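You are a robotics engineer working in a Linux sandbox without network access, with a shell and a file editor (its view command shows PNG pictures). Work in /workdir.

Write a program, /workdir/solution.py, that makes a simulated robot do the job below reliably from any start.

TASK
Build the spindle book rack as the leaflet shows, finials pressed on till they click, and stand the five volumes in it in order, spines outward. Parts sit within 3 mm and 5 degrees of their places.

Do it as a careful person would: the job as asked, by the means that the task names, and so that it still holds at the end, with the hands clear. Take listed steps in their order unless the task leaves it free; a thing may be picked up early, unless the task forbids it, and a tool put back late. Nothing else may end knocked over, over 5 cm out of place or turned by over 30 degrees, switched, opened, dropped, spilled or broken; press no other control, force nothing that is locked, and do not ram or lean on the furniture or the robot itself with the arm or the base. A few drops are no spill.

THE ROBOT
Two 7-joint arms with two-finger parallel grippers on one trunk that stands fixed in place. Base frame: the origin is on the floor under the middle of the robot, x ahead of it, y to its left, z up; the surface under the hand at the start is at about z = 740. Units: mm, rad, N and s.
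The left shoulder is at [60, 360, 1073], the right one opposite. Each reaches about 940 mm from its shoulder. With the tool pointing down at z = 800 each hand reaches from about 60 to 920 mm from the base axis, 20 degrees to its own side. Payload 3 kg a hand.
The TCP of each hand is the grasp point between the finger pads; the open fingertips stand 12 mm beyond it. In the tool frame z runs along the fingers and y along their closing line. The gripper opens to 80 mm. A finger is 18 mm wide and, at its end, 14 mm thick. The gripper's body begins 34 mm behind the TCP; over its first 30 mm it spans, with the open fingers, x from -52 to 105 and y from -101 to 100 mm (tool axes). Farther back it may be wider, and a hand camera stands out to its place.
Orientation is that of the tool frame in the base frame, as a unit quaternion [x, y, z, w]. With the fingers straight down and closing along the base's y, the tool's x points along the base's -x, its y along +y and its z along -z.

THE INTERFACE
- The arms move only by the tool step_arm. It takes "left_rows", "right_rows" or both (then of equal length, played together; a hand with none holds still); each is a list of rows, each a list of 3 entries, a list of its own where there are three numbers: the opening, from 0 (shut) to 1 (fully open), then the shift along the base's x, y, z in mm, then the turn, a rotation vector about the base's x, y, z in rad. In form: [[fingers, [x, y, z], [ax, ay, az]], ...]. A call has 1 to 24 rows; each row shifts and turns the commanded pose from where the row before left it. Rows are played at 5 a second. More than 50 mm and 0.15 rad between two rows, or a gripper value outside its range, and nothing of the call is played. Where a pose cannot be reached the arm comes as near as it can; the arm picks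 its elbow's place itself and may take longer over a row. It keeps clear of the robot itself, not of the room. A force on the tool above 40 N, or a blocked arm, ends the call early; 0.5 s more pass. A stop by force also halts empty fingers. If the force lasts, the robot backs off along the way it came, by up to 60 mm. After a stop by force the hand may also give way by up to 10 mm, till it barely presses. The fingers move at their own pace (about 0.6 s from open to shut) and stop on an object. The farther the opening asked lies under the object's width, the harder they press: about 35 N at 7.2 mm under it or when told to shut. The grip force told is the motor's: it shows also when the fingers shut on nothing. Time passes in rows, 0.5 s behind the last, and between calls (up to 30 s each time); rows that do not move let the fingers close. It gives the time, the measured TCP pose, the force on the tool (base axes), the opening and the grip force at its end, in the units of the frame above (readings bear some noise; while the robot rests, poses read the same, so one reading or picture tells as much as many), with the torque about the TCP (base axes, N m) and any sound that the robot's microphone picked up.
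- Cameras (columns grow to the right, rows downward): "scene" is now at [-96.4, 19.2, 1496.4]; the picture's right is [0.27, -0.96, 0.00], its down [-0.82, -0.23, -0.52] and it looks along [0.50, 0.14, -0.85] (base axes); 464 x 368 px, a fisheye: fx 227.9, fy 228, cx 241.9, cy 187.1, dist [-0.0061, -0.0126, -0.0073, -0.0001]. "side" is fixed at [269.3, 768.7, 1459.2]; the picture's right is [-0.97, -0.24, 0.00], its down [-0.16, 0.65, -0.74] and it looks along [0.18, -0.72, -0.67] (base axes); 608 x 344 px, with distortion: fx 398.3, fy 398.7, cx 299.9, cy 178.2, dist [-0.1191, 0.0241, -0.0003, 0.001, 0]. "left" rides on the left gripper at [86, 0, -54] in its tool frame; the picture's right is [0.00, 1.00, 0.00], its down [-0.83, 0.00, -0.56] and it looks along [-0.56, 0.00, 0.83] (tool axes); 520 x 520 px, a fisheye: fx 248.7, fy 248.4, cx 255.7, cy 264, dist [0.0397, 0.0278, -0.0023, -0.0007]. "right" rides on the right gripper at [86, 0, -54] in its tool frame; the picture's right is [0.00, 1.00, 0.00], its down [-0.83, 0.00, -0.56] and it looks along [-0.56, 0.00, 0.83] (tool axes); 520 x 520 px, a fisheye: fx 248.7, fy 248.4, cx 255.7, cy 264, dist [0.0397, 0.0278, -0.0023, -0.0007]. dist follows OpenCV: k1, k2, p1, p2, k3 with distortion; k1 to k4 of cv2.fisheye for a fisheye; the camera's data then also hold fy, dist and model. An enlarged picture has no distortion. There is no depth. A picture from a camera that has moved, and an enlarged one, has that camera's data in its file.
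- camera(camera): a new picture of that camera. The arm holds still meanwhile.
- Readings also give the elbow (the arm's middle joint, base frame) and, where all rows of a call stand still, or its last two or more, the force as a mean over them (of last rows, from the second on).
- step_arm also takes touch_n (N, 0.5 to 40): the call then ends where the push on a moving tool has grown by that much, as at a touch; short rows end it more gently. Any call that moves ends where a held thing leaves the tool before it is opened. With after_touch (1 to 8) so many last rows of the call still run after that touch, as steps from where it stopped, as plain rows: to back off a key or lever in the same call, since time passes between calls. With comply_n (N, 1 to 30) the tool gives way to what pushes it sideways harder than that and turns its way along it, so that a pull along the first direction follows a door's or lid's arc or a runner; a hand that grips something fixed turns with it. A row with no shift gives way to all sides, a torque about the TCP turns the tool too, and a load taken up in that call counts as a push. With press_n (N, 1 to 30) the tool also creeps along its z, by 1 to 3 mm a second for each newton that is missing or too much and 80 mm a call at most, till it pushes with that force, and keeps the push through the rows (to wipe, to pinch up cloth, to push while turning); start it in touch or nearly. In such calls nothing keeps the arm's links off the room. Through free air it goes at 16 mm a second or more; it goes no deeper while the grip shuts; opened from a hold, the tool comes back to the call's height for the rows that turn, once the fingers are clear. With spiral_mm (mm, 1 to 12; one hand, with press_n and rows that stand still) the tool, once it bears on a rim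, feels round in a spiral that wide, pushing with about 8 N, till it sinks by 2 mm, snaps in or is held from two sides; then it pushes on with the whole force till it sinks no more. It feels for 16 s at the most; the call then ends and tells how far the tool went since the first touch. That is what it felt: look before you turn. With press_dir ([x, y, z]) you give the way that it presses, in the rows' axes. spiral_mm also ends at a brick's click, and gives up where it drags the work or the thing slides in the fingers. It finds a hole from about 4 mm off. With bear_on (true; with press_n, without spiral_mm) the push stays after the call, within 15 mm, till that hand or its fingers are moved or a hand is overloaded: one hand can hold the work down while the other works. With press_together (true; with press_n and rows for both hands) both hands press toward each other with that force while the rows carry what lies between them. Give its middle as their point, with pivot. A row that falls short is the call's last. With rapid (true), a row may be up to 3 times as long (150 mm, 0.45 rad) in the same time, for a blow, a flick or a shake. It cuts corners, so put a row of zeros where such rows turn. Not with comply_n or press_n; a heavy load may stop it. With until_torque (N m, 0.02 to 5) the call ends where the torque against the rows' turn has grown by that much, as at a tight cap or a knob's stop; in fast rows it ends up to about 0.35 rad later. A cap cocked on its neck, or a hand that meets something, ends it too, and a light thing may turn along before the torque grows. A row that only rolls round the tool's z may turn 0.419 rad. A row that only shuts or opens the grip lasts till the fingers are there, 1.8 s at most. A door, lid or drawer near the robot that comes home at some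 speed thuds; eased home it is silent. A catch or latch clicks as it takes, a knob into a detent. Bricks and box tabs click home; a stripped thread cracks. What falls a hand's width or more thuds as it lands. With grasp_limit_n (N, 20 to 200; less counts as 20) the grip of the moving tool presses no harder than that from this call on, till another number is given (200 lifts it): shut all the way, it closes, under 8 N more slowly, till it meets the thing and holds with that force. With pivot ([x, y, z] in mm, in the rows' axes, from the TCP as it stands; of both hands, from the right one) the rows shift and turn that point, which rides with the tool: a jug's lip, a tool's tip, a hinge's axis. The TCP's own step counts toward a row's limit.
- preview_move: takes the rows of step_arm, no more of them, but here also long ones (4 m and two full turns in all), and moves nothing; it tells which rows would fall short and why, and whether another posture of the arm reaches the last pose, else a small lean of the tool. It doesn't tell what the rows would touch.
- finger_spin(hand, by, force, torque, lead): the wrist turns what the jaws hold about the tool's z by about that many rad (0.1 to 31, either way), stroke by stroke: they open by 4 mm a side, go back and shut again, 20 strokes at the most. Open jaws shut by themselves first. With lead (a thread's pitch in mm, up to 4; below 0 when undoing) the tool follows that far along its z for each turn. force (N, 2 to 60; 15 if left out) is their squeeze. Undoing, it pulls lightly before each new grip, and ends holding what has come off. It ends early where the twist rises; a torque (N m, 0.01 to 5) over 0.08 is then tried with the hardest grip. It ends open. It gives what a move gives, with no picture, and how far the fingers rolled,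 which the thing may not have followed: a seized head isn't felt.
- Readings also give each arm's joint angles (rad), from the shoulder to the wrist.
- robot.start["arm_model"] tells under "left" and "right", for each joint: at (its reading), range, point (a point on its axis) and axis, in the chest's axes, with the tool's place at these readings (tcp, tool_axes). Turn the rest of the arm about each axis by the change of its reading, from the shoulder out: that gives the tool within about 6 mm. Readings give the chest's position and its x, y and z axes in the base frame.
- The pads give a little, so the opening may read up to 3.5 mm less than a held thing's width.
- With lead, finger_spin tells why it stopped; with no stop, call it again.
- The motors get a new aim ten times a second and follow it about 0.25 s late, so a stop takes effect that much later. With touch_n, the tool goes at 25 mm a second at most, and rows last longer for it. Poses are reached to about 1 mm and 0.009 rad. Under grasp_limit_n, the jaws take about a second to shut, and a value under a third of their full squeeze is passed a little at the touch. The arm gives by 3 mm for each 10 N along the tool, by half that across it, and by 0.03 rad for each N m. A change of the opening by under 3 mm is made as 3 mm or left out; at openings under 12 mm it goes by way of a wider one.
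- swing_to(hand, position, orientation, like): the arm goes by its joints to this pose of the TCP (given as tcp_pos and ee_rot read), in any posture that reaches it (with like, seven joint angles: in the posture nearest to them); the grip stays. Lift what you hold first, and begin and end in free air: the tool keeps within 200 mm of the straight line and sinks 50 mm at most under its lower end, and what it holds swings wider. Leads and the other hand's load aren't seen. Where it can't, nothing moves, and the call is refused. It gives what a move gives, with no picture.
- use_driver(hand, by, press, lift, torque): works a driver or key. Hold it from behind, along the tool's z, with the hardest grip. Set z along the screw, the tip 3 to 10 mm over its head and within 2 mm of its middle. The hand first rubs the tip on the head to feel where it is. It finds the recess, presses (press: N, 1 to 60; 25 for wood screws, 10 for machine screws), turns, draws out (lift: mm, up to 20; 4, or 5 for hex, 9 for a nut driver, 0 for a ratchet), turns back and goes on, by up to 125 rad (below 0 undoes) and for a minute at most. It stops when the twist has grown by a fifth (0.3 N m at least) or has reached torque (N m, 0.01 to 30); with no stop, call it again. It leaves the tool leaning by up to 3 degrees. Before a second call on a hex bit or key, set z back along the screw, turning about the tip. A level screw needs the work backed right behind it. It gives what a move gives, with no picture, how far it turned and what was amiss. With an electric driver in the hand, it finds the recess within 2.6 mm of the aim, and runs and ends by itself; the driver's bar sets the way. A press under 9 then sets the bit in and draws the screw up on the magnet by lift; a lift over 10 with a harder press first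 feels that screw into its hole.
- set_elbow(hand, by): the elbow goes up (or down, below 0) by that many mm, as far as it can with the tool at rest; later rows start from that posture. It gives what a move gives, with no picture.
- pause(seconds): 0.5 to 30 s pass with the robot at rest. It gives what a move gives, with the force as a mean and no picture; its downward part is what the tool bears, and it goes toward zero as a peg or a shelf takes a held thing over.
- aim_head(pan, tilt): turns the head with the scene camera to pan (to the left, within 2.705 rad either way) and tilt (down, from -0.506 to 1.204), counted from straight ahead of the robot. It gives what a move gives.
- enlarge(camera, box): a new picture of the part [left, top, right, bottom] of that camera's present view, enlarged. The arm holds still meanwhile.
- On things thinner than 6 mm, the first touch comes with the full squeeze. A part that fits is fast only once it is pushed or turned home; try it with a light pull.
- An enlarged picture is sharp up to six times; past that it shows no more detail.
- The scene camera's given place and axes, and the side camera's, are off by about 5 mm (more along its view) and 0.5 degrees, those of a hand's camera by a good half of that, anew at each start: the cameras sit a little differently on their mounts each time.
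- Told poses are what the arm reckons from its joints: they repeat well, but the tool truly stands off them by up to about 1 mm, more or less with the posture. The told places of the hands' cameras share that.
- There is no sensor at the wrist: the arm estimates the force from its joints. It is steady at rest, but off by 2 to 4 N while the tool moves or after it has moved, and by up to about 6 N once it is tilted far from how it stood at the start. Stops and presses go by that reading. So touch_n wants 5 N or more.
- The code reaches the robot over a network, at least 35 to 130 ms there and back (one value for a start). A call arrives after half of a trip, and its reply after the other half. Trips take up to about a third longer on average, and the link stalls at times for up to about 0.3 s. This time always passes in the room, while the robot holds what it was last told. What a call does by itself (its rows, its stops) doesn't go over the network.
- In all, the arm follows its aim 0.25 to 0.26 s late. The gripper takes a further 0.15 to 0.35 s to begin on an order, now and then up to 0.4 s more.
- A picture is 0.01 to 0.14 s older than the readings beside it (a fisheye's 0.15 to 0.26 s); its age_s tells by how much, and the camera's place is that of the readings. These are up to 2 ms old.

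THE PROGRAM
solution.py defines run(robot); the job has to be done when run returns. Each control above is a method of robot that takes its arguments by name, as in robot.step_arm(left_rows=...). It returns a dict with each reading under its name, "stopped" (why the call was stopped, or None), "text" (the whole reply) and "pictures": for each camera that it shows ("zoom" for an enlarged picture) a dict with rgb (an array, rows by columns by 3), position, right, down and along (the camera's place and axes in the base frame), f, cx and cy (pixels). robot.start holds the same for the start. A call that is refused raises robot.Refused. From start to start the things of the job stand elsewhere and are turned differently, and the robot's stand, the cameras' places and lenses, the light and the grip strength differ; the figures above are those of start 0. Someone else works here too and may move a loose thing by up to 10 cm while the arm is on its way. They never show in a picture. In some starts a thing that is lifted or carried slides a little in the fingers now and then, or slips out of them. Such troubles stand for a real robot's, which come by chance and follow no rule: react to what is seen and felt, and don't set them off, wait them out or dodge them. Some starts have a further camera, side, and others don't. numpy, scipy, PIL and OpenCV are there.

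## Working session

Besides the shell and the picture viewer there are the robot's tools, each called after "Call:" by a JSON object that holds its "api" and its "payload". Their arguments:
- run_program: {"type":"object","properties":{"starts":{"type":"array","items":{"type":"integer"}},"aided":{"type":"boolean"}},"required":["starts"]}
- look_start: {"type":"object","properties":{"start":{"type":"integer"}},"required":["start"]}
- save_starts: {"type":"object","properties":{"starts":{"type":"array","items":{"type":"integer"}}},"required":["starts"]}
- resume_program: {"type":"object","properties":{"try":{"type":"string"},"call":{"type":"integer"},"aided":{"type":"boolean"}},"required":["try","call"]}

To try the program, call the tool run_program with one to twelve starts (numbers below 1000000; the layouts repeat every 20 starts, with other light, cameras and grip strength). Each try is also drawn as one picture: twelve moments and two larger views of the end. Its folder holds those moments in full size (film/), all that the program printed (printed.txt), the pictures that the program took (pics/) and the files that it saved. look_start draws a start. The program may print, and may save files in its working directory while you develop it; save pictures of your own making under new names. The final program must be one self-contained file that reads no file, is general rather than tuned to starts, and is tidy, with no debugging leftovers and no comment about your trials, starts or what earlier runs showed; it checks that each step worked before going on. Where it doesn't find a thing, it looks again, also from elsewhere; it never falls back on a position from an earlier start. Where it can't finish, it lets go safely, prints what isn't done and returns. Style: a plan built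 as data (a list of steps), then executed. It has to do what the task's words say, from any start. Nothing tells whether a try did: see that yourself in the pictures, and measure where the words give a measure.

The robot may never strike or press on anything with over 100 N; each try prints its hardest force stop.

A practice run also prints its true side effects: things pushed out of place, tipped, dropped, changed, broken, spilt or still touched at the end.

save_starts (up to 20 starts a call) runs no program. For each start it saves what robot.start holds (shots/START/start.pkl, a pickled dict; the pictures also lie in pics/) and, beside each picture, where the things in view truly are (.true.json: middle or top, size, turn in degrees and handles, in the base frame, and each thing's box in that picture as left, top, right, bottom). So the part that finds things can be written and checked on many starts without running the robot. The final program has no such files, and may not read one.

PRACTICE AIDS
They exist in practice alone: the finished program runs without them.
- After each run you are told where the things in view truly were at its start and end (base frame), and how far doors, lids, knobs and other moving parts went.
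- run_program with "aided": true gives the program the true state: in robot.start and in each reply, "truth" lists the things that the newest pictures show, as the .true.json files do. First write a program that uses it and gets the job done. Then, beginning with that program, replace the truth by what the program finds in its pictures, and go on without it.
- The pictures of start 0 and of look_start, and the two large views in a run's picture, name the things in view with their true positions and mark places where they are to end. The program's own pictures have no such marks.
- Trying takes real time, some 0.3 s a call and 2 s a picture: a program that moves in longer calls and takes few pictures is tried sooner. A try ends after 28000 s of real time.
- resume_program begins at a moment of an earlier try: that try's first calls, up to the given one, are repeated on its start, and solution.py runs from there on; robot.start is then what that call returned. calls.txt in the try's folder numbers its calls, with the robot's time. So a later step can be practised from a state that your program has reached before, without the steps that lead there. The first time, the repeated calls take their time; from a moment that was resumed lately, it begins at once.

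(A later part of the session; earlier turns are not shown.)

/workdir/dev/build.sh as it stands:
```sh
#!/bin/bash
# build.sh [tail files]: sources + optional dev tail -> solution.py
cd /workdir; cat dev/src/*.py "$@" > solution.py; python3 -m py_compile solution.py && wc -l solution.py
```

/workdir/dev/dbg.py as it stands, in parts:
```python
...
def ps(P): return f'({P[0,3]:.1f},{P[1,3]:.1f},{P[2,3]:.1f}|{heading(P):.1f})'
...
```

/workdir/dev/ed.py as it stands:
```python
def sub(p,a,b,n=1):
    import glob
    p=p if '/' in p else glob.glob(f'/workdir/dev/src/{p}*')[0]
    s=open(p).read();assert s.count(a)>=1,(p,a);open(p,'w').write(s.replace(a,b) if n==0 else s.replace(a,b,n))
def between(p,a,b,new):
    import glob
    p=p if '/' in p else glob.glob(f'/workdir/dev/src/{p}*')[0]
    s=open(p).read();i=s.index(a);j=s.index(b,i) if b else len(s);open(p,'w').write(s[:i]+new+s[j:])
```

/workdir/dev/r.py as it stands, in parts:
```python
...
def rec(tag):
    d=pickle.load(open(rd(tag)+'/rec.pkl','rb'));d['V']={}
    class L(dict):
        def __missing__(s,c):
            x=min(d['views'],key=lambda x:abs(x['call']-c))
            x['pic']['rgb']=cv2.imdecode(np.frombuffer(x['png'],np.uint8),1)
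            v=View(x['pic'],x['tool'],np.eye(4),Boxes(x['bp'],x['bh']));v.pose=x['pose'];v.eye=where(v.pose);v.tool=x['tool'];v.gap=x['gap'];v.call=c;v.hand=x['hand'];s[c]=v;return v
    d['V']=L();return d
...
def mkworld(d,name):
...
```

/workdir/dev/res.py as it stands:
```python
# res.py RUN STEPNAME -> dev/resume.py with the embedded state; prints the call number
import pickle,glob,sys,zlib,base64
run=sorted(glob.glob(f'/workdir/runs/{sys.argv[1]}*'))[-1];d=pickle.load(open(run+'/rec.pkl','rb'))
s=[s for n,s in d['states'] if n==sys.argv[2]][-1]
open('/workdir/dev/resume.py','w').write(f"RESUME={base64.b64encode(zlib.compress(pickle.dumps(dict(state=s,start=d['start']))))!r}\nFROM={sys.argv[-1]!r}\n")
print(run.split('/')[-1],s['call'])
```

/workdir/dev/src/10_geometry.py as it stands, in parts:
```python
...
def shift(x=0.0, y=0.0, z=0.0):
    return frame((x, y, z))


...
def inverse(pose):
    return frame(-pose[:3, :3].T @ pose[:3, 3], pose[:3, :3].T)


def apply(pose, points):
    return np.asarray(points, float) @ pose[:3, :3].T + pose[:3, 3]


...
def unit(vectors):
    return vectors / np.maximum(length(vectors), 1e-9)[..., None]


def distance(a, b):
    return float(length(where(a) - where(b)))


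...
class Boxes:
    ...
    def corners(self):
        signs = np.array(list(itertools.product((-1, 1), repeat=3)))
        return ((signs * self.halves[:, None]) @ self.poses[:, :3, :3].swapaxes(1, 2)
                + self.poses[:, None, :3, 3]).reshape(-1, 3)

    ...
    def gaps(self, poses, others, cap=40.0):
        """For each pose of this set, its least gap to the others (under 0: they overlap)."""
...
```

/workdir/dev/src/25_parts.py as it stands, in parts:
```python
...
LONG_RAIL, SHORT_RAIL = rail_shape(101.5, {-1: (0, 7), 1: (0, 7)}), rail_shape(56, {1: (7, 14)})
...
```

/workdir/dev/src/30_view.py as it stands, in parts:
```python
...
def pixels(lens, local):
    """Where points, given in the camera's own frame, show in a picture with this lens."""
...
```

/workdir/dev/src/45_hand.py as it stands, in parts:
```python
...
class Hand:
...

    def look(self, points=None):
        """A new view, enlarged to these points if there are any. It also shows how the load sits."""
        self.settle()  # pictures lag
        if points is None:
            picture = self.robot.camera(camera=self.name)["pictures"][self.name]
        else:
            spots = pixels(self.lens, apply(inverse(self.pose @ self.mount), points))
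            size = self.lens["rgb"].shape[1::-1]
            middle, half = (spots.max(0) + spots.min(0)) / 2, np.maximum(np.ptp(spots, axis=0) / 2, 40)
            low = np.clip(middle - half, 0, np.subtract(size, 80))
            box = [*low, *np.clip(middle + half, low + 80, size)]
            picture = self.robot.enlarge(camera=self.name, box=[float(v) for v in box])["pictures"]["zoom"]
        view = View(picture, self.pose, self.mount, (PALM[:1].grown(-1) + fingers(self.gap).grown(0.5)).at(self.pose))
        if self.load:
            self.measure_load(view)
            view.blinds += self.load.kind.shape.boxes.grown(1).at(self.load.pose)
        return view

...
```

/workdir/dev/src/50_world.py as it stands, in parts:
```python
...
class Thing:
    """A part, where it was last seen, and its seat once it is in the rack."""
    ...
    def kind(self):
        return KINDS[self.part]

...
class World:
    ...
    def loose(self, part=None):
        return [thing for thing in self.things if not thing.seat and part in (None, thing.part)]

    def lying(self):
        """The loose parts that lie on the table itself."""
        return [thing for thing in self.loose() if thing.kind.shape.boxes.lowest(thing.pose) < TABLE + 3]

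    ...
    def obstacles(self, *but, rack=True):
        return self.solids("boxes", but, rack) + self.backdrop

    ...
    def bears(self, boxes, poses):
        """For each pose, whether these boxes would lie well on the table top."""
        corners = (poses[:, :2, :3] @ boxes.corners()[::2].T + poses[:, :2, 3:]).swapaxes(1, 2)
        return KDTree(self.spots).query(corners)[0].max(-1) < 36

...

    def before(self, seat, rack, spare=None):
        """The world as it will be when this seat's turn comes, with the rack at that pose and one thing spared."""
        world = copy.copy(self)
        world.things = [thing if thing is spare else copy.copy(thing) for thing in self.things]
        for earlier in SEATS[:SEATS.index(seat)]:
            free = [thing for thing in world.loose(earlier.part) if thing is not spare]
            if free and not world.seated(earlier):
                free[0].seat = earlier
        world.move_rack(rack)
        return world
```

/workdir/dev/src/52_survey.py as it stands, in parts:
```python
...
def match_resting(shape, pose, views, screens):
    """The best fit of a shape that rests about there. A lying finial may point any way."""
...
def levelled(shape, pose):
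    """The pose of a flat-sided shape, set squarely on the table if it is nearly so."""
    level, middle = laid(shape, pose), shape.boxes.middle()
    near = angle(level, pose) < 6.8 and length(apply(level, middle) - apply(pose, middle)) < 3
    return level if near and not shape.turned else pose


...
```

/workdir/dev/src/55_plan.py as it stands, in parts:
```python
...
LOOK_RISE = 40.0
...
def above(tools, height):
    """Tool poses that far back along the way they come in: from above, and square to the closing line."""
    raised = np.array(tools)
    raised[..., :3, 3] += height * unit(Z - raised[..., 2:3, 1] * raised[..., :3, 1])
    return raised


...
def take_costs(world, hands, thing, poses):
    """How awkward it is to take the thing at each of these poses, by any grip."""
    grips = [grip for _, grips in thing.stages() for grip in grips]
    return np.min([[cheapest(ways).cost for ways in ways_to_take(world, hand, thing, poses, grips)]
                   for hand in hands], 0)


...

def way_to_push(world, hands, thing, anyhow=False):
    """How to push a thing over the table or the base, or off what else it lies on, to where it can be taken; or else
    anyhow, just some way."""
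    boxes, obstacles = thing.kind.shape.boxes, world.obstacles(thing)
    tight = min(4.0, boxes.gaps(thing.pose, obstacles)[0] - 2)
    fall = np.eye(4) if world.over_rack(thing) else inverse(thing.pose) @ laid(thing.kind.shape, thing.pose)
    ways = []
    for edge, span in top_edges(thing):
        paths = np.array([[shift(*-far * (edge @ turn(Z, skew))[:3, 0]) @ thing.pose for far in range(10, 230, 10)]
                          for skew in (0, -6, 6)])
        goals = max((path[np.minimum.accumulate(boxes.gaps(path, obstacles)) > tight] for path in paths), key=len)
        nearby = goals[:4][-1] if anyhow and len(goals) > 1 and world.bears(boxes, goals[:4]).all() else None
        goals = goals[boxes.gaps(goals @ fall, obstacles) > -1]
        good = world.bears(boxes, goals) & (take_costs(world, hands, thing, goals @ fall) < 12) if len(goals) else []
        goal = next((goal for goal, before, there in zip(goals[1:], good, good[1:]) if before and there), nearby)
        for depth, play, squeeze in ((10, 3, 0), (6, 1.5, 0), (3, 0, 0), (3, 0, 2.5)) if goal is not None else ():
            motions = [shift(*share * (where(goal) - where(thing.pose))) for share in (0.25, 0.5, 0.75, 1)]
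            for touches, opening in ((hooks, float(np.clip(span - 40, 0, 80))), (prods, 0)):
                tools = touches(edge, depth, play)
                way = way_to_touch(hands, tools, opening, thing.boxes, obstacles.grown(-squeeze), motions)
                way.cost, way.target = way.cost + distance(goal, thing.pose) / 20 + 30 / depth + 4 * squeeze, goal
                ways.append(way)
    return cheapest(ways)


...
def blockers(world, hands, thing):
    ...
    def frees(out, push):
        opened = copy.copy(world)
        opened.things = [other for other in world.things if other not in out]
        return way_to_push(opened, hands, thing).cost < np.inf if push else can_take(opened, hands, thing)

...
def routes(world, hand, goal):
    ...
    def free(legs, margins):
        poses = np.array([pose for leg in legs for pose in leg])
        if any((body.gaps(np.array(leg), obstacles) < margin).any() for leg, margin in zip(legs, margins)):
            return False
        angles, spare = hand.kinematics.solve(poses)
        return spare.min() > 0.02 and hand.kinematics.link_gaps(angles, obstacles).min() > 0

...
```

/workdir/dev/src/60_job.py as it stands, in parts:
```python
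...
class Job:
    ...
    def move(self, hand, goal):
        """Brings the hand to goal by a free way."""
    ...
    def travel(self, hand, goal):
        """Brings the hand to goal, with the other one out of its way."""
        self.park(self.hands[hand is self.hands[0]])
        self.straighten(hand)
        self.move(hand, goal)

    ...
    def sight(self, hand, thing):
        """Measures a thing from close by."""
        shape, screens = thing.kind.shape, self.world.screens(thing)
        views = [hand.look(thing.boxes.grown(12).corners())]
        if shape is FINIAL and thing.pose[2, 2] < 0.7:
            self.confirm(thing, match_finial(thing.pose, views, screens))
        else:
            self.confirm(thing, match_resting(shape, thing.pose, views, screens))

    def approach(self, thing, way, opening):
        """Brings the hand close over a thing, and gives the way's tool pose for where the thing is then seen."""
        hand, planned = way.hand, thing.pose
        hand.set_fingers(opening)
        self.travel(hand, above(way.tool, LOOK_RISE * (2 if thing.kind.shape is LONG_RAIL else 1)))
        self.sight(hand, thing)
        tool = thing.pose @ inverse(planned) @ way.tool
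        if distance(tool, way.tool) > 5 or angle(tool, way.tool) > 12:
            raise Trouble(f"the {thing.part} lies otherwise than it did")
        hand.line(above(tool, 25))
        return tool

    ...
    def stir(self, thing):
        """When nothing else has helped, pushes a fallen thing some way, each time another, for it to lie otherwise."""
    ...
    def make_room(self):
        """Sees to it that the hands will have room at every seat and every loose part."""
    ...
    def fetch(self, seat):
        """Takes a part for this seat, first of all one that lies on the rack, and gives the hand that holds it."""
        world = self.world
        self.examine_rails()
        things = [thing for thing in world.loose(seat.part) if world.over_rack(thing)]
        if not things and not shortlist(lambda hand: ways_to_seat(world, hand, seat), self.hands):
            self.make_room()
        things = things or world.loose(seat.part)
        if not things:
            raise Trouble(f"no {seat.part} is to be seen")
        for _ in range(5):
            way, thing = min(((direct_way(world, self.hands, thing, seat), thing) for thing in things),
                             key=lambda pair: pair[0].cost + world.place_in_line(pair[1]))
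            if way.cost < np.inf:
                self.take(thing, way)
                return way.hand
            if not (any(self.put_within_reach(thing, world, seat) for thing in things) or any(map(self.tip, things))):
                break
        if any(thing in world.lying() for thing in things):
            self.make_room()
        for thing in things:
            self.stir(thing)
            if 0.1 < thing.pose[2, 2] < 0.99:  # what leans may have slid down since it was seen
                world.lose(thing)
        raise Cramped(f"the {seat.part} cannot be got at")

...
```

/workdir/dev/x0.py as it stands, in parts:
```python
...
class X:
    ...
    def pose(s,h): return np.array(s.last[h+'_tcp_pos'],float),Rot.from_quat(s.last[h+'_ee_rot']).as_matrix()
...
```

```bash
cd /workdir; dev/py - <<'E'
from ed import *
sub('45','''    def look(self, points=None):''','''    def framing(self, pose, points):
        """The pose, drawn toward the camera's side as far as it takes for these points to show."""
        poses = [shift(*far * unit(pose[:3, 0] * (1, 1, 0))) @ pose for far in range(0, 81, 20)]
        rows = [pixels(self.lens, apply(inverse(pose @ self.mount), points))[:, 1].min() for pose in poses]
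        return poses[np.argmax(np.greater(rows, 20))]

    def look(self, points=None):''')
sub('60','''        self.travel(hand, above(way.tool, LOOK_RISE * (2 if thing.kind.shape is LONG_RAIL else 1)))
        self.sight(hand, thing)
''','''        if thing.kind.shape is LONG_RAIL:
            self.travel(hand, hand.framing(above(way.tool, 2 * LOOK_RISE), thing.boxes.corners()))
            self.sight(hand, thing)
            self.move(hand, above(way.tool, 2 * LOOK_RISE))
        else:
            self.travel(hand, above(way.tool, LOOK_RISE))
            self.sight(hand, thing)
''')
sub('60','''match_resting(shape, thing.pose, views, screens))''','''match_resting(shape, levelled(shape, thing.pose), views, screens))''')
sub('55','''        return spare.min() > 0.02 and hand''','''        return spare[np.argmax(spare > 0.02):].min() > 0.02 and hand''')
sub('55','''def way_to_push(world, hands, thing, anyhow=False):
    """How to push a thing over the table or the base, or off what else it lies on, to where it can be taken; or else
    anyhow, just some way."""''','''def push_goal(world, hands, thing, goals, fall, anyhow):
    """Which of the poses along its path to push a thing to, and how poor a choice that is. It is best one where the
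    thing can be taken; anyhow, one from which it can be pushed to such a place, or else just one nearby."""
    boxes = thing.kind.shape.boxes
    borne = world.bears(boxes, goals)
    landed = borne & (boxes.gaps(goals @ fall, world.obstacles(thing)) > -1)
    if landed.sum() > 1:
        good = take_costs(world, hands, thing, goals[landed] @ fall) < 12
        for goal in goals[landed][1:][good[:-1] & good[1:]]:
            return goal, 0
    for goal in goals[landed][::-4][::-1] if anyhow else ():
        if way_to_push(world.without([thing]), hands, Thing(thing.part, goal @ fall)).cost < np.inf:
            return goal, 10
    return (goals[:4][-1], 30) if anyhow and borne[:4].all() else (None, np.inf)


def way_to_push(world, hands, thing, anyhow=False):
    """How to push a thing over the table or the base, or off what else it lies on."""''')
between('55','''        nearby = goals[:4][-1]''','''        for depth, play, squeeze in''','''        goal, cost = push_goal(world, hands, thing, goals, fall, anyhow) if len(goals) > 1 else (None, np.inf)
''')
sub('55','''                way.cost, way.target = way.cost + distance(goal, thing.pose) / 20 + 30 / depth + 4 * squeeze, goal
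''','''                way.cost += cost + distance(goal, thing.pose) / 20 + 30 / depth + 4 * squeeze
                way.target = goal
''')
sub('55','''        opened = copy.copy(world)
        opened.things = [other for other in world.things if other not in out]
''','''        opened = world.without(out)
''')
sub('50','''    def before(self, seat, rack, spare=None):''','''    def without(self, things):
        world = copy.copy(self)
        world.things = [thing for thing in self.things if thing not in things]
        return world

    def before(self, seat, rack, spare=None):''')
sub('60','''        if any(thing in world.lying() for thing in things):
            self.make_room()
        for thing in things:
            self.stir(thing)
            if 0.1''','''        rack = world.rack
        with contextlib.suppress(Cramped):
            if any(thing in world.lying() for thing in things):
                self.make_room()
        for thing in things if distance(rack, world.rack) < 5 else ():
            self.stir(thing)
            if 0.1''')
E
dev/build.sh; awk 'length>120{print FILENAME":"FNR}' dev/src/*.py; sed -n '/^def way_to_push/,/^def way_to_roll/p' dev/src/55_plan.py
cat > tmp/q2.py <<'E'
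from t1 import *
import time
d=rec('072_start389');W,H=mkworld(d,'front right spindle')
t=W.loose('spindle')[0];print(ps(t.pose),t.pose[:3,2].round(2),ps(W.leaflet))
for c in (2,-1):
  for h in H:h.clearance=c
  for a in (False,True):
    t0=time.time();w=way_to_push(W,H,t,a);print(c,a,round(w.cost,1),w.hand and (w.hand.name,ps(w.tool),w.tool[:3,2].round(2),ps(w.target)),round(time.time()-t0))
E
dev/py tmp/q2.py; dev/py dev/r.py 072_start389 map-1 322
```

```text
2499 solution.py
def way_to_push(world, hands, thing, anyhow=False):
    """How to push a thing over the table or the base, or off what else it lies on."""
    boxes, obstacles = thing.kind.shape.boxes, world.obstacles(thing)
    tight = min(4.0, boxes.gaps(thing.pose, obstacles)[0] - 2)
    fall = np.eye(4) if world.over_rack(thing) else inverse(thing.pose) @ laid(thing.kind.shape, thing.pose)
    ways = []
    for edge, span in top_edges(thing):
        paths = np.array([[shift(*-far * (edge @ turn(Z, skew))[:3, 0]) @ thing.pose for far in range(10, 230, 10)]
                          for skew in (0, -6, 6)])
        goals = max((path[np.minimum.accumulate(boxes.gaps(path, obstacles)) > tight] for path in paths), key=len)
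        goal, cost = push_goal(world, hands, thing, goals, fall, anyhow) if len(goals) > 1 else (None, np.inf)
        for depth, play, squeeze in ((10, 3, 0), (6, 1.5, 0), (3, 0, 0), (3, 0, 2.5)) if goal is not None else ():
            motions = [shift(*share * (where(goal) - where(thing.pose))) for share in (0.25, 0.5, 0.75, 1)]
            for touches, opening in ((hooks, float(np.clip(span - 40, 0, 80))), (prods, 0)):
                tools = touches(edge, depth, play)
                way = way_to_touch(hands, tools, opening, thing.boxes, obstacles.grown(-squeeze), motions)
                way.cost += cost + distance(goal, thing.pose) / 20 + 30 / depth + 4 * squeeze
                way.target = goal
                ways.append(way)
    return cheapest(ways)


def way_to_roll(world, hands, thing):
(680.0,-76.9,750.1|179.9) [ 0.29 -0.96 -0.  ] (685.6,121.8,740.5|0.8)
2 False inf ('right', '(676.5,-65.5,758.1|-72.9)', array([-0.,  0., -1.]), '(738.9,-268.1,750.1|179.9)') 1
2 True 40.7 ('right', '(709.5,-186.6,758.0|-162.9)', array([ 0.33,  0.1 , -0.94]), '(668.2,-38.7,750.1|179.9)') 1
-1 False inf ('right', '(676.5,-65.5,758.1|-72.9)', array([-0.,  0., -1.]), '(738.9,-268.1,750.1|179.9)') 1
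-1 True 40.7 ('right', '(709.5,-186.6,758.0|-162.9)', array([ 0.33,  0.1 , -0.94]), '(668.2,-38.7,750.1|179.9)') 1
```

View /workdir/tmp/o.png

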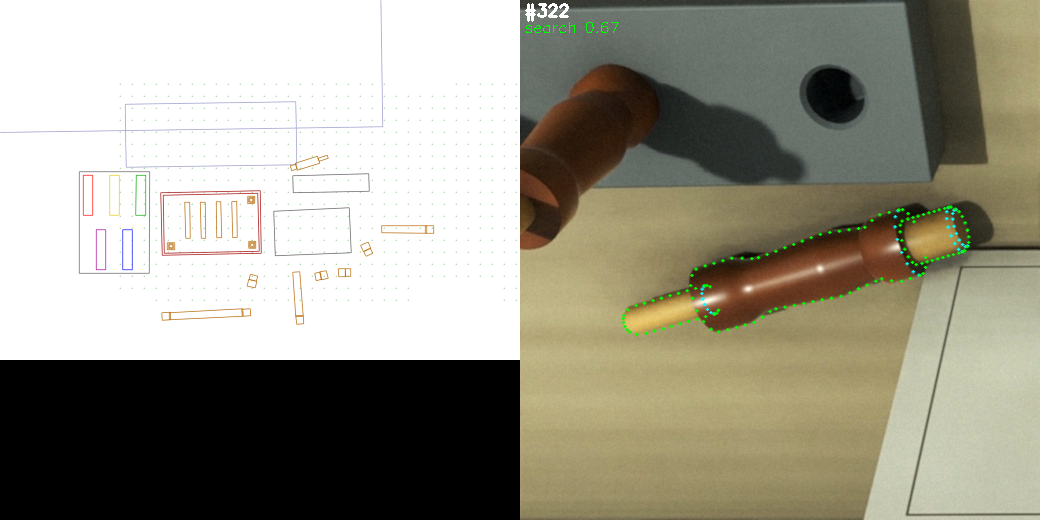

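```bash
cd /workdir && ls runs | tail -15 && wc -l dev/src/*.py && cat dev/build.sh && python3 dev/res.py 072_start392 'back rail'; python3 dev/res.py 072_start389 'front right spindle'
```

```text
070_start382
070_start383
071_start373
072_start384
072_start385
072_start386
072_start387
072_start388
072_start389
072_start390
072_start391
072_start392
072_start393
072_start394
072_start395
   163 dev/src/10_geometry.py
   139 dev/src/20_shapes.py
   238 dev/src/25_parts.py
    56 dev/src/30_view.py
   122 dev/src/32_fit.py
    57 dev/src/34_scan.py
   111 dev/src/40_arm.py
   179 dev/src/45_hand.py
   145 dev/src/50_world.py
   214 dev/src/52_survey.py
   391 dev/src/55_plan.py
   661 dev/src/60_job.py
    23 dev/src/70_run.py
  2499 total
#!/bin/bash
# build.sh [tail files]: sources + optional dev tail -> solution.py
cd /workdir; cat dev/src/*.py "$@" > solution.py; python3 -m py_compile solution.py && wc -l solution.py
072_start392 403
072_start389 412
```

```bash
cd /workdir && cat dev/src/55_plan.py dev/src/60_job.py | head -c 29000
```

```text
# ---------------------------------------------------------------- planning

LEAVE_PLAY = 6.0  # how much wider than a part the jaws stand to leave it
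LOOK_RISE = 40.0
HOOK_PLAY = 3.0
ROLL_HOLD = 5.0  # how far a fingertip reaches over a rail's edge to roll it
INLAND = 115.0  # how far from the table's edge a part has to fall, so as not to roll off
CLEAR_HEIGHTS = (TABLE + 155, TABLE + 200)  # over the rack, and over the books in it


@dataclass
class Way:
    """One way to take a part or to leave it, with the tool's pose for that."""
    cost: float
    hand: Hand = None
    grip: Grip = None
    tool: np.ndarray = None
    target: np.ndarray = None
    release: float = 0.0


NO_WAY = Way(np.inf)


def cheapest(ways):
    return min(ways, key=lambda way: way.cost, default=NO_WAY)


def above(tools, height):
    """Tool poses that far back along the way they come in: from above, and square to the closing line."""
    raised = np.array(tools)
    raised[..., :3, 3] += height * unit(Z - raised[..., 2:3, 1] * raised[..., :3, 1])
    return raised


def rate(hand, tools, opening, obstacles):
    """How awkward each of these tool poses is when it is reached from above; infinite if it cannot be."""
    shape, tools = tools.shape[:-2], tools.reshape(-1, 4, 4)
    body, obstacles = PALM + fingers(opening), obstacles + hand.other_arm
    roll = np.abs(tools[:, 2, 1])
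    costs = np.where((body.lowest(tools) > TABLE - 1) & (roll < 0.55), 0.0, np.inf)
    for pose, cost in hand.setbacks:
        turned = np.degrees(length(tools[:, :3, :3] - pose[:3, :3]).max(1))
        apart = np.maximum(turned, length(tools[:, :2, 3] - pose[:2, 3]))
        costs += np.where(apart < 10, cost, np.where(apart < 35, min(cost, 6) / 2, 0))
    for lift in (0, 15, 30, 45, 65, 90):
        open_ = np.isfinite(costs)
        gaps = body.gaps(above(tools[open_], lift), obstacles, 12.0)
        costs[open_] = np.maximum(costs[open_], np.where(gaps > hand.clearance, (12 - gaps) ** 2 / 20, np.inf))
    for lift in (0, 140):
        open_ = np.isfinite(costs)
        if open_.any():
            angles, spare = hand.kinematics.solve(shift(z=lift) @ tools[open_])
            gaps = hand.kinematics.link_gaps(angles, obstacles)
            strain = (20 * np.maximum(0.55 - spare, 0) ** 2 + 0.1 * (angles[:, 4] ** 2 + angles[:, 6] ** 2)
                      + np.maximum(35 - gaps, 0) / 20)
            costs[open_] += np.where((spare > 0.1) & (gaps > 8), strain, np.inf)
    return (costs + 10 * roll + length(tools[:, :2, 3] - hand.kinematics.shoulder[:2]) / 400).reshape(shape)


def rate_grips(hand, grips, places, obstacles, play=None):
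    """The tool's pose for each grip on a part at each of the places, and how awkward it is."""
    tools = np.array([places @ grip.pose for grip in grips])
    openings = np.array([min(grip.width + (play or grip.play), 80) for grip in grips])
    costs = np.zeros(tools.shape[:-2])
    for opening in set(openings):
        costs[openings == opening] = rate(hand, tools[openings == opening], opening, obstacles)
    return tools, costs


def ways_to_take(world, hand, thing, poses=None, grips=None):
    """For each grip, the best way to take the thing where it is; or, for each of other poses, those ways."""
    kind, grips = thing.kind, grips or thing.kind.grips
    places = np.array([thing.pose] if poses is None else poses)
    turns = np.eye(4)[None] if kind.shape.turned and places[0, 2, 2] < 0.7 else kind.turns()
    tools, costs = rate_grips(hand, grips, places[:, None] @ turns, world.obstacles(thing))
    ways = [[Way(cost.min() + grip.cost, hand, grip, tool[cost.argmin()], place @ turns[cost.argmin()])
             for grip, cost, tool in zip(grips, costs[:, k], tools[:, k])] for k, place in enumerate(places)]
    return ways[0] if poses is None else ways


def ways_to_seat(world, hand, seat, thing=None, grips=None):
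    """For each grip, the best way to let a part down into its seat."""
    kind, grips = KINDS[seat.part], grips or KINDS[seat.part].grips
    targets = world.rack @ seat.pose @ kind.turns()
    lifts = np.array([shift(z=release) for release in kind.releases])
    yielding = map(world.seated, VOLUME_SEATS if seat in VOLUME_SEATS else ())
    tools, costs = rate_grips(hand, grips, lifts[:, None] @ targets, world.obstacles(thing, *yielding), LEAVE_PLAY)
    costs += 0.15 * np.array(kind.releases)[:, None]
    best = [np.unravel_index(cost.argmin(), cost.shape) for cost in costs]
    return [Way(cost[i, j], hand, grip, tool[i, j], targets[j], kind.releases[i])
            for grip, cost, tool, (i, j) in zip(grips, costs, tools, best)]


def fingertips(tilt):
    """The tool's pose with the lowest edge of its fingertips level with the origin."""
    return pointing((0, 0, 9 * abs(np.sin(np.radians(tilt)))), 0, tilt) @ shift(z=-12)


def way_to_touch(hands, tools, opening, touched, obstacles, motions=()):
    """The best of these tool poses at which only the fingers touch some boxes; they are then to make these motions."""
    tools = np.array(tools)
    leans = np.degrees(np.arccos(np.clip(-tools[:, 2, 2], -1, 1)))
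    awkward = np.where(PALM.gaps(tools, touched) > 3, leans / 5, np.inf)
    paths, ways = np.array([tools, *(motion @ tools for motion in motions)]), []
    for hand in hands:
        costs = rate(hand, paths, opening, obstacles).max(0) + awkward
        ways.append(Way(costs.min(), hand, Grip(np.eye(4), opening), tools[costs.argmin()]))
    return cheapest(ways)


def way_to_press(world, hands, thing):
    """The best way to set the shut fingers on the top of a thing; on a short rail, toward its lap."""
    top = [*apply(thing.pose, 28 * X * (thing.kind.shape is SHORT_RAIL))[:2], thing.boxes.corners()[:, 2].max()]
    tools = [flat(*top, yaw) @ fingertips(tilt) for yaw in range(0, 360, 15) for tilt in (0, -10, -20, -30)]
    return way_to_touch(hands, tools, 0, thing.boxes, world.obstacles(thing))


def hooks(edge, depth, play):
    """Tool poses with the fingers that deep behind an edge, whose x points away from the thing, leaning over it."""
    return [edge @ flat(play + depth * np.tan(lean) + 9 * np.cos(lean), 0, -depth, yaw)
            @ fingertips(sign * np.degrees(lean))
            for yaw, sign in ((0, -1), (180, 1)) for lean in np.radians(range(0, 51, 5))]


def prods(edge, depth, play):
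    """Tool poses with the back of one shut finger that deep behind such an edge."""
    return [edge @ flat(play + 14.5, 0, -depth, yaw) @ fingertips(tilt)
            for yaw in (90, -90) for tilt in range(-30, 41, 10)]


def top_edges(thing):
    """A frame on the middle of each upper edge of a thing, with x outward, and the edge's length."""
    axis = min(thing.pose[:3, :3].T, key=lambda axis: abs(axis[2]))
    for yaw in range(0, 360, 45 if thing.kind.shape is FINIAL else 90):
        facing = turn(Z, np.degrees(np.arctan2(axis[1], axis[0])) + yaw)
        boxes = thing.kind.shape.boxes.at(inverse(facing) @ thing.pose)
        x, y, z = boxes.corners().T
        plumb = (x.max(), boxes.middle()[1], z.max()) - np.outer(np.arange(0, np.ptp(z), 0.5), Z)
        yield facing @ shift(*plumb[np.argmax(boxes.distances(plumb - 4 * X).min(1) < 0.3)]), np.ptp(y)


def take_costs(world, hands, thing, poses):
    """How awkward it is to take the thing at each of these poses, by any grip."""
    grips = [grip for _, grips in thing.stages() for grip in grips]
    return np.min([[cheapest(ways).cost for ways in ways_to_take(world, hand, thing, poses, grips)]
                   for hand in hands], 0)


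def can_take(world, hands, thing):
    return take_costs(world, hands, thing, [thing.pose])[0] < np.inf


def way_to_tip(world, hands, thing):
    """How to drag the top of a divider aside, so that it leans in its holder (the target) and can then be taken."""
    if thing.part != "divider" or thing.pose[2, 2] < 0.99 or not world.lodged(thing) or world.over_rack(thing):
        return NO_WAY
    way, goals = way_to_press(world, hands, thing), [thing.pose @ turn(Y, lean) for lean in (-16, 16)]
    costs = take_costs(world, hands, thing, goals)
    way.cost, way.target = way.cost + costs.min(), goals[costs.argmin()]
    return way


def push_goal(world, hands, thing, goals, fall, anyhow):
    """Which of the poses along its path to push a thing to, and how poor a choice that is. It is best one where the
    thing can be taken; anyhow, one from which it can be pushed to such a place, or else just one nearby."""
    boxes = thing.kind.shape.boxes
    borne = world.bears(boxes, goals)
    landed = borne & (boxes.gaps(goals @ fall, world.obstacles(thing)) > -1)
    if landed.sum() > 1:
        good = take_costs(world, hands, thing, goals[landed] @ fall) < 12
        for goal in goals[landed][1:][good[:-1] & good[1:]]:
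            return goal, 0
    for goal in goals[landed][::-4][::-1] if anyhow else ():
        if way_to_push(world.without([thing]), hands, Thing(thing.part, goal @ fall)).cost < np.inf:
            return goal, 10
    return (goals[:4][-1], 30) if anyhow and borne[:4].all() else (None, np.inf)


def way_to_push(world, hands, thing, anyhow=False):
    """How to push a thing over the table or the base, or off what else it lies on."""
    boxes, obstacles = thing.kind.shape.boxes, world.obstacles(thing)
    tight = min(4.0, boxes.gaps(thing.pose, obstacles)[0] - 2)
    fall = np.eye(4) if world.over_rack(thing) else inverse(thing.pose) @ laid(thing.kind.shape, thing.pose)
    ways = []
    for edge, span in top_edges(thing):
        paths = np.array([[shift(*-far * (edge @ turn(Z, skew))[:3, 0]) @ thing.pose for far in range(10, 230, 10)]
                          for skew in (0, -6, 6)])
        goals = max((path[np.minimum.accumulate(boxes.gaps(path, obstacles)) > tight] for path in paths), key=len)
        goal, cost = push_goal(world, hands, thing, goals, fall, anyhow) if len(goals) > 1 else (None, np.inf)
        for depth, play, squeeze in ((10, 3, 0), (6, 1.5, 0), (3, 0, 0), (3, 0, 2.5)) if goal is not None else ():
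            motions = [shift(*share * (where(goal) - where(thing.pose))) for share in (0.25, 0.5, 0.75, 1)]
            for touches, opening in ((hooks, float(np.clip(span - 40, 0, 80))), (prods, 0)):
                tools = touches(edge, depth, play)
                way = way_to_touch(hands, tools, opening, thing.boxes, obstacles.grown(-squeeze), motions)
                way.cost += cost + distance(goal, thing.pose) / 20 + 30 / depth + 4 * squeeze
                way.target = goal
                ways.append(way)
    return cheapest(ways)


def way_to_roll(world, hands, thing):
    """How to set a fingertip on an upper edge of a rolled rail (the target), to drag it over toward its foot."""
    obstacles, ways = world.obstacles(thing), []
    for edge, span in top_edges(thing) if thing in world.lying() else ():
        drag = shift(*20 * edge[:3, 0])
        if span > 50 and edge[:3, 0] @ thing.pose[:3, 2] < 0.5 and thing.boxes.gaps(drag, obstacles)[0] > 0:
            tools = [edge @ flat(-ROLL_HOLD - 25, 0, 0, yaw) @ fingertips(tilt)
                     for yaw in (90, -90) for tilt in (0, -10, -20, -30)]
            ways.append(way_to_touch(hands, tools, 50, thing.boxes, obstacles, [shift(z=-10) @ drag]))
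            ways[-1].target = edge
    return cheapest(ways)


def far_side(rack):
    """The rack's frame, turned such that its y points away from the robot."""
    return rack if rack[0, 1] > 0 else rack @ turn(Z, 180)


def way_to_draw(world, hands, goal):
    """The best way to set the open fingers behind the base, to draw it to goal."""
    motion = goal @ inverse(world.rack)
    for depth, play in ((13, HOOK_PLAY), (10, 2), (7, 1.5), (4, 1)):
        tools = hooks(far_side(world.rack) @ flat(0, 72.6, 34, 90), depth, play)
        way = way_to_touch(hands, tools, 80, BASE.boxes.at(world.rack), world.obstacles(BASE), [motion])
        if way.cost < np.inf:
            break
    return way


def direct_way(world, hands, thing, seat):
    """The best way to take the thing such that the same grip also seats it."""
    ways = []
    for hand in hands:
        takes = [way for way in ways_to_take(world, hand, thing) if way.cost < np.inf]
        if takes:
            for take, leave in zip(takes, ways_to_seat(world, hand, seat, thing, [way.grip for way in takes])):
                take.cost += leave.cost
                ways.append(take)
    return cheapest(ways)


def shortlist(ways_of, hands):
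    """Each hand's two best ways."""
    return [way for hand in hands for way in sorted(ways_of(hand), key=lambda way: way.cost)[:2] if way.cost < np.inf]


def way_to_shift(world, later, hands, thing, rest, grips, sequels):
    """How to take the thing by one of the grips, and where to leave it in that rest, such that in the later world it
    can be taken as one of the sequels needs."""
    kind = thing.kind
    takes = shortlist(lambda hand: ways_to_take(world, hand, thing, grips=grips), hands)
    if not takes:
        return NO_WAY, NO_WAY
    yaws = np.arange(0, kind.period if rest is UPRIGHT else 360, 15 if kind.shape is LONG_RAIL else 30)
    handy = max(later.rack[0, 3] - 220, world.brink + INLAND), later.rack[1, 3]
    spots = world.spots[np.argsort(length(world.spots - handy))]
    poses = np.array([flat(*spot, TABLE, yaw) @ rest for spot in spots for yaw in yaws])
    poses = poses[world.bears(kind.shape.boxes, poses)]
    gaps = kind.shape.boxes.gaps(poses, world.obstacles(thing) + later.obstacles(thing))
    poses = np.concatenate([poses[gaps > 38], poses[(gaps > 12) & (gaps <= 38)]])
    for first in range(0, len(poses), 120):
        some = poses[first:first + 120]
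        onward = np.min([[ways[0].cost + way.cost for ways in ways_to_take(later, way.hand, thing, some, [way.grip])]
                         for way in sequels], 0) + np.maximum(world.brink + INLAND - some[:, 0, 3], 0) / 15
        pairs = [(take.cost + leave.cost + cost, take, leave) for take in takes
                 for (leave,), cost in zip(ways_to_take(world, take.hand, thing, some, [take.grip]), onward)]
        cost, take, leave = min(pairs, key=lambda pair: pair[0])
        if cost < np.inf:
            return take, leave
    return NO_WAY, NO_WAY


def detour(world, later, hands, thing, seat):
    """How to take the thing now and where to leave it, so that in the later world it can be taken and seated;
    or else how to get it a stage nearer to that."""
    sequels = shortlist(lambda hand: ways_to_seat(later, hand, seat, thing), hands)
    for rest, grips in thing.kind.stages if sequels else ():
        take, leave = way_to_shift(world, later, hands, thing, rest, grips, sequels)
        if take.cost < np.inf:
            return take, leave
        sequels = [Way(grip.cost, hand, grip) for hand in hands for grip in grips]
    return NO_WAY, NO_WAY


def way_to_lay(world, hands, thing):
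    """How to take a rolled rail, and where to leave it on the same face, with room to both sides of it."""
    (rest, grips), = thing.stages()
    sequels = [Way(0.0, hand, Grip(grips[0].pose, 70)) for hand in hands]
    return way_to_shift(world, world, hands, thing, rest, grips, sequels)


def blockers(world, hands, thing):
    """The parts that have to come out of the rack again for a thing in it to be taken, or else to be pushed clear;
    the last fitted comes first."""
    def frees(out, push):
        opened = world.without(out)
        return way_to_push(opened, hands, thing).cost < np.inf if push else can_take(opened, hands, thing)

    seats = DIVIDER_SEATS if any(map(world.seated, FINIAL_SEATS)) else SEATS
    out = [world.seated(seat) for seat in seats if world.seated(seat)]
    for push in (False, True):
        if "volume" in thing.part or frees([], push):
            break
        if frees(out, push):
            for part in list(out):
                under = [other for other in out[:out.index(part)] if other.part not in ("divider", part.part)]
                if not under and frees([other for other in out if other is not part], push):
                    out.remove(part)
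            return out[::-1]
    return []


def rack_path(start, goal):
    """Poses of the rack as it slides from start to goal."""
    count = int(distance(start, goal) / 5 + angle(start, goal)) + 1
    return np.array([flat(*(where(start) + share * (where(goal) - where(start))),
                          heading(start) + share * wrap(heading(goal) - heading(start)))
                     for share in np.arange(1, count + 1) / count])


def first_seat(world, thing):
    return next(seat for seat in SEATS if seat.part == thing.part and not world.seated(seat))


def roomy_pose(world, hands):
    """A pose of the rack, near the present one, at which the hands have room at every empty seat and loose part."""
    fixed = world.holders.boxes + world.backdrop
    tight = min(5.0, BASE.boxes.gaps(world.rack, fixed)[0] - 1)
    empty = sorted((seat for seat in SEATS if not world.seated(seat)), key=lambda seat: seat.part != "long rail")
    due = min(empty, key=SEATS.index)

    def gettable(thing, pose):
        now, then = (world.before(seat, pose, thing) for seat in (due, first_seat(world, thing)))
        return (can_take(now, hands, thing) or can_take(then, hands, thing)
                or way_to_push(now, hands, thing).cost < np.inf)

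    def roomy(seat, pose, limit):
        limit += 4 * (seat.part != "long rail")
        return any(cheapest(ways_to_seat(world.before(seat, pose), hand, seat)).cost < limit for hand in hands)

    far = far_side(world.rack)
    moves = {(ahead * drift, -ahead, 0, np.clip(-wrap(heading(far), 90), -1, 1) * ahead * twist)
             for ahead in range(0, 190, 10) for drift in (0, -0.2, 0.2) for twist in (0, 0.1)}
    moves = sorted(moves, key=lambda move: np.abs(move) @ (4, 1, 0, 4))
    poses = [far @ flat(*move) @ inverse(far) @ world.rack for move in moves]
    poses = [pose for pose in poses if BASE.boxes.gaps(rack_path(world.rack, pose), fixed).min() >= tight]
    trapped = [thing for thing in world.lying() if not gettable(thing, world.rack) and gettable(thing, shift(z=-1000))]
    for freed, limit in itertools.product((trapped, []), (6.0, np.inf)):
        for pose in poses:
            if all(gettable(thing, pose) for thing in freed) and all(roomy(seat, pose, limit) for seat in empty):
                return pose
    raise Cramped("there is no room for the hands at the rack")


def routes(world, hand, goal):
    """Ways from where the hand is to goal, as legs of poses: up, across and down. The first ones keep a load well over
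    the table, later ones turn well short of the leaflet, and the last slant away from the other arm on their way up."""
    between, body = hand.kinematics.between, hand.body()
    obstacles = world.obstacles(hand.load) + hand.other_arm
    front = np.inf if world.leaflet is None else world.leaflet[0, 3]

    def raised(pose, height, inland):
        return shift(max(0.0, world.brink + inland - pose[0, 3]), 0, max(0.0, height - body.lowest(pose))) @ pose

    def drawn_back(pose, back):
        return shift(min(0.0, front - back - pose[0, 3])) @ pose

    def free(legs, margins):
        poses = np.array([pose for leg in legs for pose in leg])
        if any((body.gaps(np.array(leg), obstacles) < margin).any() for leg, margin in zip(legs, margins)):
            return False
        angles, spare = hand.kinematics.solve(poses)
        return spare[np.argmax(spare > 0.02):].min() > 0.02 and hand.kinematics.link_gaps(angles, obstacles).min() > 0

    start = hand.pose
    tight = min(10.0, body.gaps(np.array([start, goal]), obstacles).min() - 1)
    legs = [between(start, goal, 15)]
    if distance(start, goal) < 70 and angle(start, goal) < 25 and free(legs, [tight]):
        yield legs
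    inlands = (INLAND, 0.7 * INLAND, -np.inf) if hand.load else (-np.inf,)
    for away, margin, inland, back, height in itertools.product((0, 50), (20, 6), inlands, (-1000, 130, 200, 270),
                                                                CLEAR_HEIGHTS):
        over = [raised(pose, height, inland) for pose in (shift(away, away * hand.side) @ start, goal)]
        stops = [over[0], drawn_back(over[0], back), drawn_back(over[1], back), over[1]]
        across = [raised(pose, height, inland) for a, b in zip(stops, stops[1:])
                  for pose in between(a, b, 14 if hand.load else 35)]
        legs = [between(start, over[0], 25), across, between(over[1], goal, 20)]
        ends = min(tight, 6 if inland > 0 else 0)
        if free(legs, [ends, min(margin, body.gaps(np.array(over), obstacles).min() - 1), ends]):
            yield legs
# ---------------------------------------------------------------- doing the job

TRIES = 16


class Job:
    def __init__(self, robot):
        self.robot = robot
        self.hands = [Hand(robot, "right"), Hand(robot, "left")]
        self.world = World()

    # ------------------------------------------------------------ moving

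    def straighten(self, hand):
        """Brings an arm whose elbow has strayed back into its usual posture, as far as there is room for that."""
        if hand.strays():
            hand.lift_elbow()
        if hand.strays():
            body, obstacles = hand.body(), self.world.obstacles(hand.load)
            up = shift(z=max(0.0, CLEAR_HEIGHTS[1] - body.lowest(hand.pose)))
            swing = up @ hand.kinematics.forward(np.linspace(hand.angles, hand.posture(), 12))[0]
            if body.gaps(swing, obstacles).min() > 30 and hand.reaches([up @ hand.pose]):
                hand.line(up @ hand.pose)
                hand.swing_back()

    def move(self, hand, goal):
        """Brings the hand to goal by a free way."""
        for legs in routes(self.world, hand, goal):
            if len(legs) == 1 or hand.reaches(*legs):
                break
        else:
            hand.give_up(goal, f"the {hand.name} hand finds no free way")
        stopped = (hand.play([pose for leg in legs[:-1] for pose in leg + leg[-1:]])
                   or distance(hand.pose, goal) + angle(hand.pose, goal) > 3 and not hand.feel_to(goal, 20, 12, 3))
        if stopped:
            hand.give_up(goal, f"the {hand.name} hand was stopped on its way", 5)

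    def park(self, hand):
        if distance(hand.pose, hand.home) > 20:
            self.straighten(hand)
            self.move(hand, hand.home)
            self.straighten(hand)

    def travel(self, hand, goal):
        """Brings the hand to goal, with the other one out of its way."""
        self.park(self.hands[hand is self.hands[0]])
        self.straighten(hand)
        self.move(hand, goal)

    def look_from(self, hand, x, y, z):
        self.travel(hand, hand.upright_at((x, y, z)))
        return hand.look()

    # ------------------------------------------------------------ looking round

    def find_base(self):
        hand = self.hands[0]
        for x, y in ((400, -40), (520, 60), (400, 200), (520, -200)):
            found = find_rack(self.world, [self.look_from(hand, x, y, 1080)], WHOLE_TABLE, 2.5)
            if found.support > SEEN:
                self.world.rack = found.pose
                return
        raise Trouble("the base is not to be seen")

    def calibrate(self, hand):
        x, y, _ = where(self.world.rack)
        station = hand.upright_at((min(x - 60, 620), y, 980))
        base_views, finger_views = [], []
        for roll, opening in ((0, 80), (80, 24), (160, 52)):
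            hand.set_fingers(opening)
            self.travel(hand, station @ turn(Z, hand.side * roll))
            base_views.append(hand.look(BASE.boxes.grown(15).at(self.world.rack).corners()))
            finger_views.append((hand.look(fingers(hand.gap)[::3].grown(8).at(hand.pose).corners()), hand.gap))
        found = calibrate_camera(hand, self.world.rack, base_views, finger_views)
        if found.support < 0.65:
            raise Trouble(f"the {hand.name} camera could not be calibrated")
        self.world.rack = found.pose

    def tour(self, hand):
        """Views of the hand's side of the table."""
        x, y, _ = where(self.world.rack)
        hand.set_fingers(80)
        stations = ([(-20, 20), (-130, 90), (-10, 260), (-240, 150)] if hand.side > 0 else
                    [(-20, -20), (-130, -90), (-10, -250), (-20, -440), (-200, -420), (-240, -150)])
        return [self.look_from(hand, x + dx, y + dy, 1000) for dx, dy in stations]

    def survey(self):
        world = self.world = World()
        self.find_base()
        tours = []
        for hand in self.hands:
            self.calibrate(hand)
            tours.append(self.tour(hand))
        right, left = tours
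        for part in ("divider", "spindle"):
            world.things += [Thing(part, pose) for pose in find_holder(world, right, part)]
        world.things += name_volumes(world, left, find_holder(world, left, "volume"), table_tint(world, left))
        find_backdrop(world, right[:3] + left[:2])
        find_missing(world, right + left)
        find_spots(world, right + left, table_tint(world, right + left))

    def look_round(self):
        """Checks all that is known of the loose parts, and looks for those that are missing."""
        world = self.world
        views = [view for hand in self.hands for view in self.tour(hand)]
        for thing in world.lying():
            found = fit(thing.kind.shape, thing.pose, views, (1.5, 1.5, 1.5, 1, 1, 1), world.screens(thing))
            if found.support < GLIMPSED:
                world.lose(thing)
        find_missing(world, views)

    def views_of(self, boxes):
        """Enlarged views of what lies in these boxes, from several sides."""
        x, y, _ = boxes.middle()
        hand, views = self.hands[bool(y > self.world.rack[1, 3])], []
        hand.set_fingers(80)
        for dx, dy in ((-60, 0), (30, -110), (90, 0), (30, 110)):
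            with contextlib.suppress(Trouble):
                self.travel(hand, hand.upright_at((min(x + dx, self.world.leaflet[0, 3] - 70), y + dy, 1010)))
                views.append(hand.look(boxes.corners()))
        if len(views) < 2:
            raise Trouble("the hand does not get a view")
        return views

    def examine_rails(self):
        """Finds out which way round each loose short rail lies."""
        for thing in self.world.loose("short rail"):
            if not thing.examined:
                found = match_short_rail(thing.pose, self.views_of(thing.boxes.grown(12)), self.world.screens(thing))
                self.confirm(thing, found)
                thing.examined = True

    def confirm(self, thing, found):
        """Takes a thing to lie as it was found, unless it is not to be seen there."""
        unmoved = distance(found.pose, thing.pose) < 2.5
        if found.support < (GLIMPSED if unmoved or self.world.over_rack(thing) else SEEN):
            self.world.lose(thing)
            raise Trouble(f"the {thing.part} is not where it was")
        thing.pose = found.pose

    def search(self, lost, reach):
        """Looks for a lost part within reach of where it was, and makes sure of it from close by."""
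        world, shape = self.world, lost.kind.shape
        low, high = around(shift(*lost.boxes.middle()), reach)
        views = self.views_of(Boxes.spanning((low[0], high[0], low[1], high[1], TABLE, TABLE + 90)))
        for thing in world.loose():
            if world.lodged(thing) and length(thing.boxes.middle()[:2] - lost.boxes.middle()[:2]) < 120:
                find_leaning(world, views, thing)
        for match in find_fallen(world, views, lost.kind, (low, high))[:3]:
            if match.support > 0.3:
                close = self.views_of(shape.boxes.grown(12).at(match.pose))
                found = best(match_fallen(shape, match.pose @ guise, close, world.screens(), doubt)
                             for guise in lost.kind.guises() for doubt in (0.3, 1))
                new = not world.knows(lost.kind, found.pose)
                if new and found.support > GLIMPSED and world.holds_up(shape.boxes, found, 4):
                    return world.add(lost.part, levelled(shape, found.pose))

    def recover(self, count):
        """Gets the hands clear after a trouble, and finds out how things stand."""
        world = self.world
        for hand in self.hands:
            hand.settle()
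            if hand.dropped():
                hand.load.pose = hand.load_pose()
                world.lose(hand.load)
                hand.load = None
            if not hand.load and hand.opening == 0:
                hand.set_fingers(hand.gap + Grip.play)
            if hand.body().gaps(hand.pose, world.obstacles(hand.load))[0] < 10:
                hand.rise(LOOK_RISE)
        if len(world.spots) and not any(hand.load for hand in self.hands):
            with contextlib.suppress(Trouble):
                self.travel(self.hands[0], self.hands[0].upright_at((*where(world.rack)[:2] - (70, 0), 1020)))
                self.watch_rack(self.hands[0])
         
```

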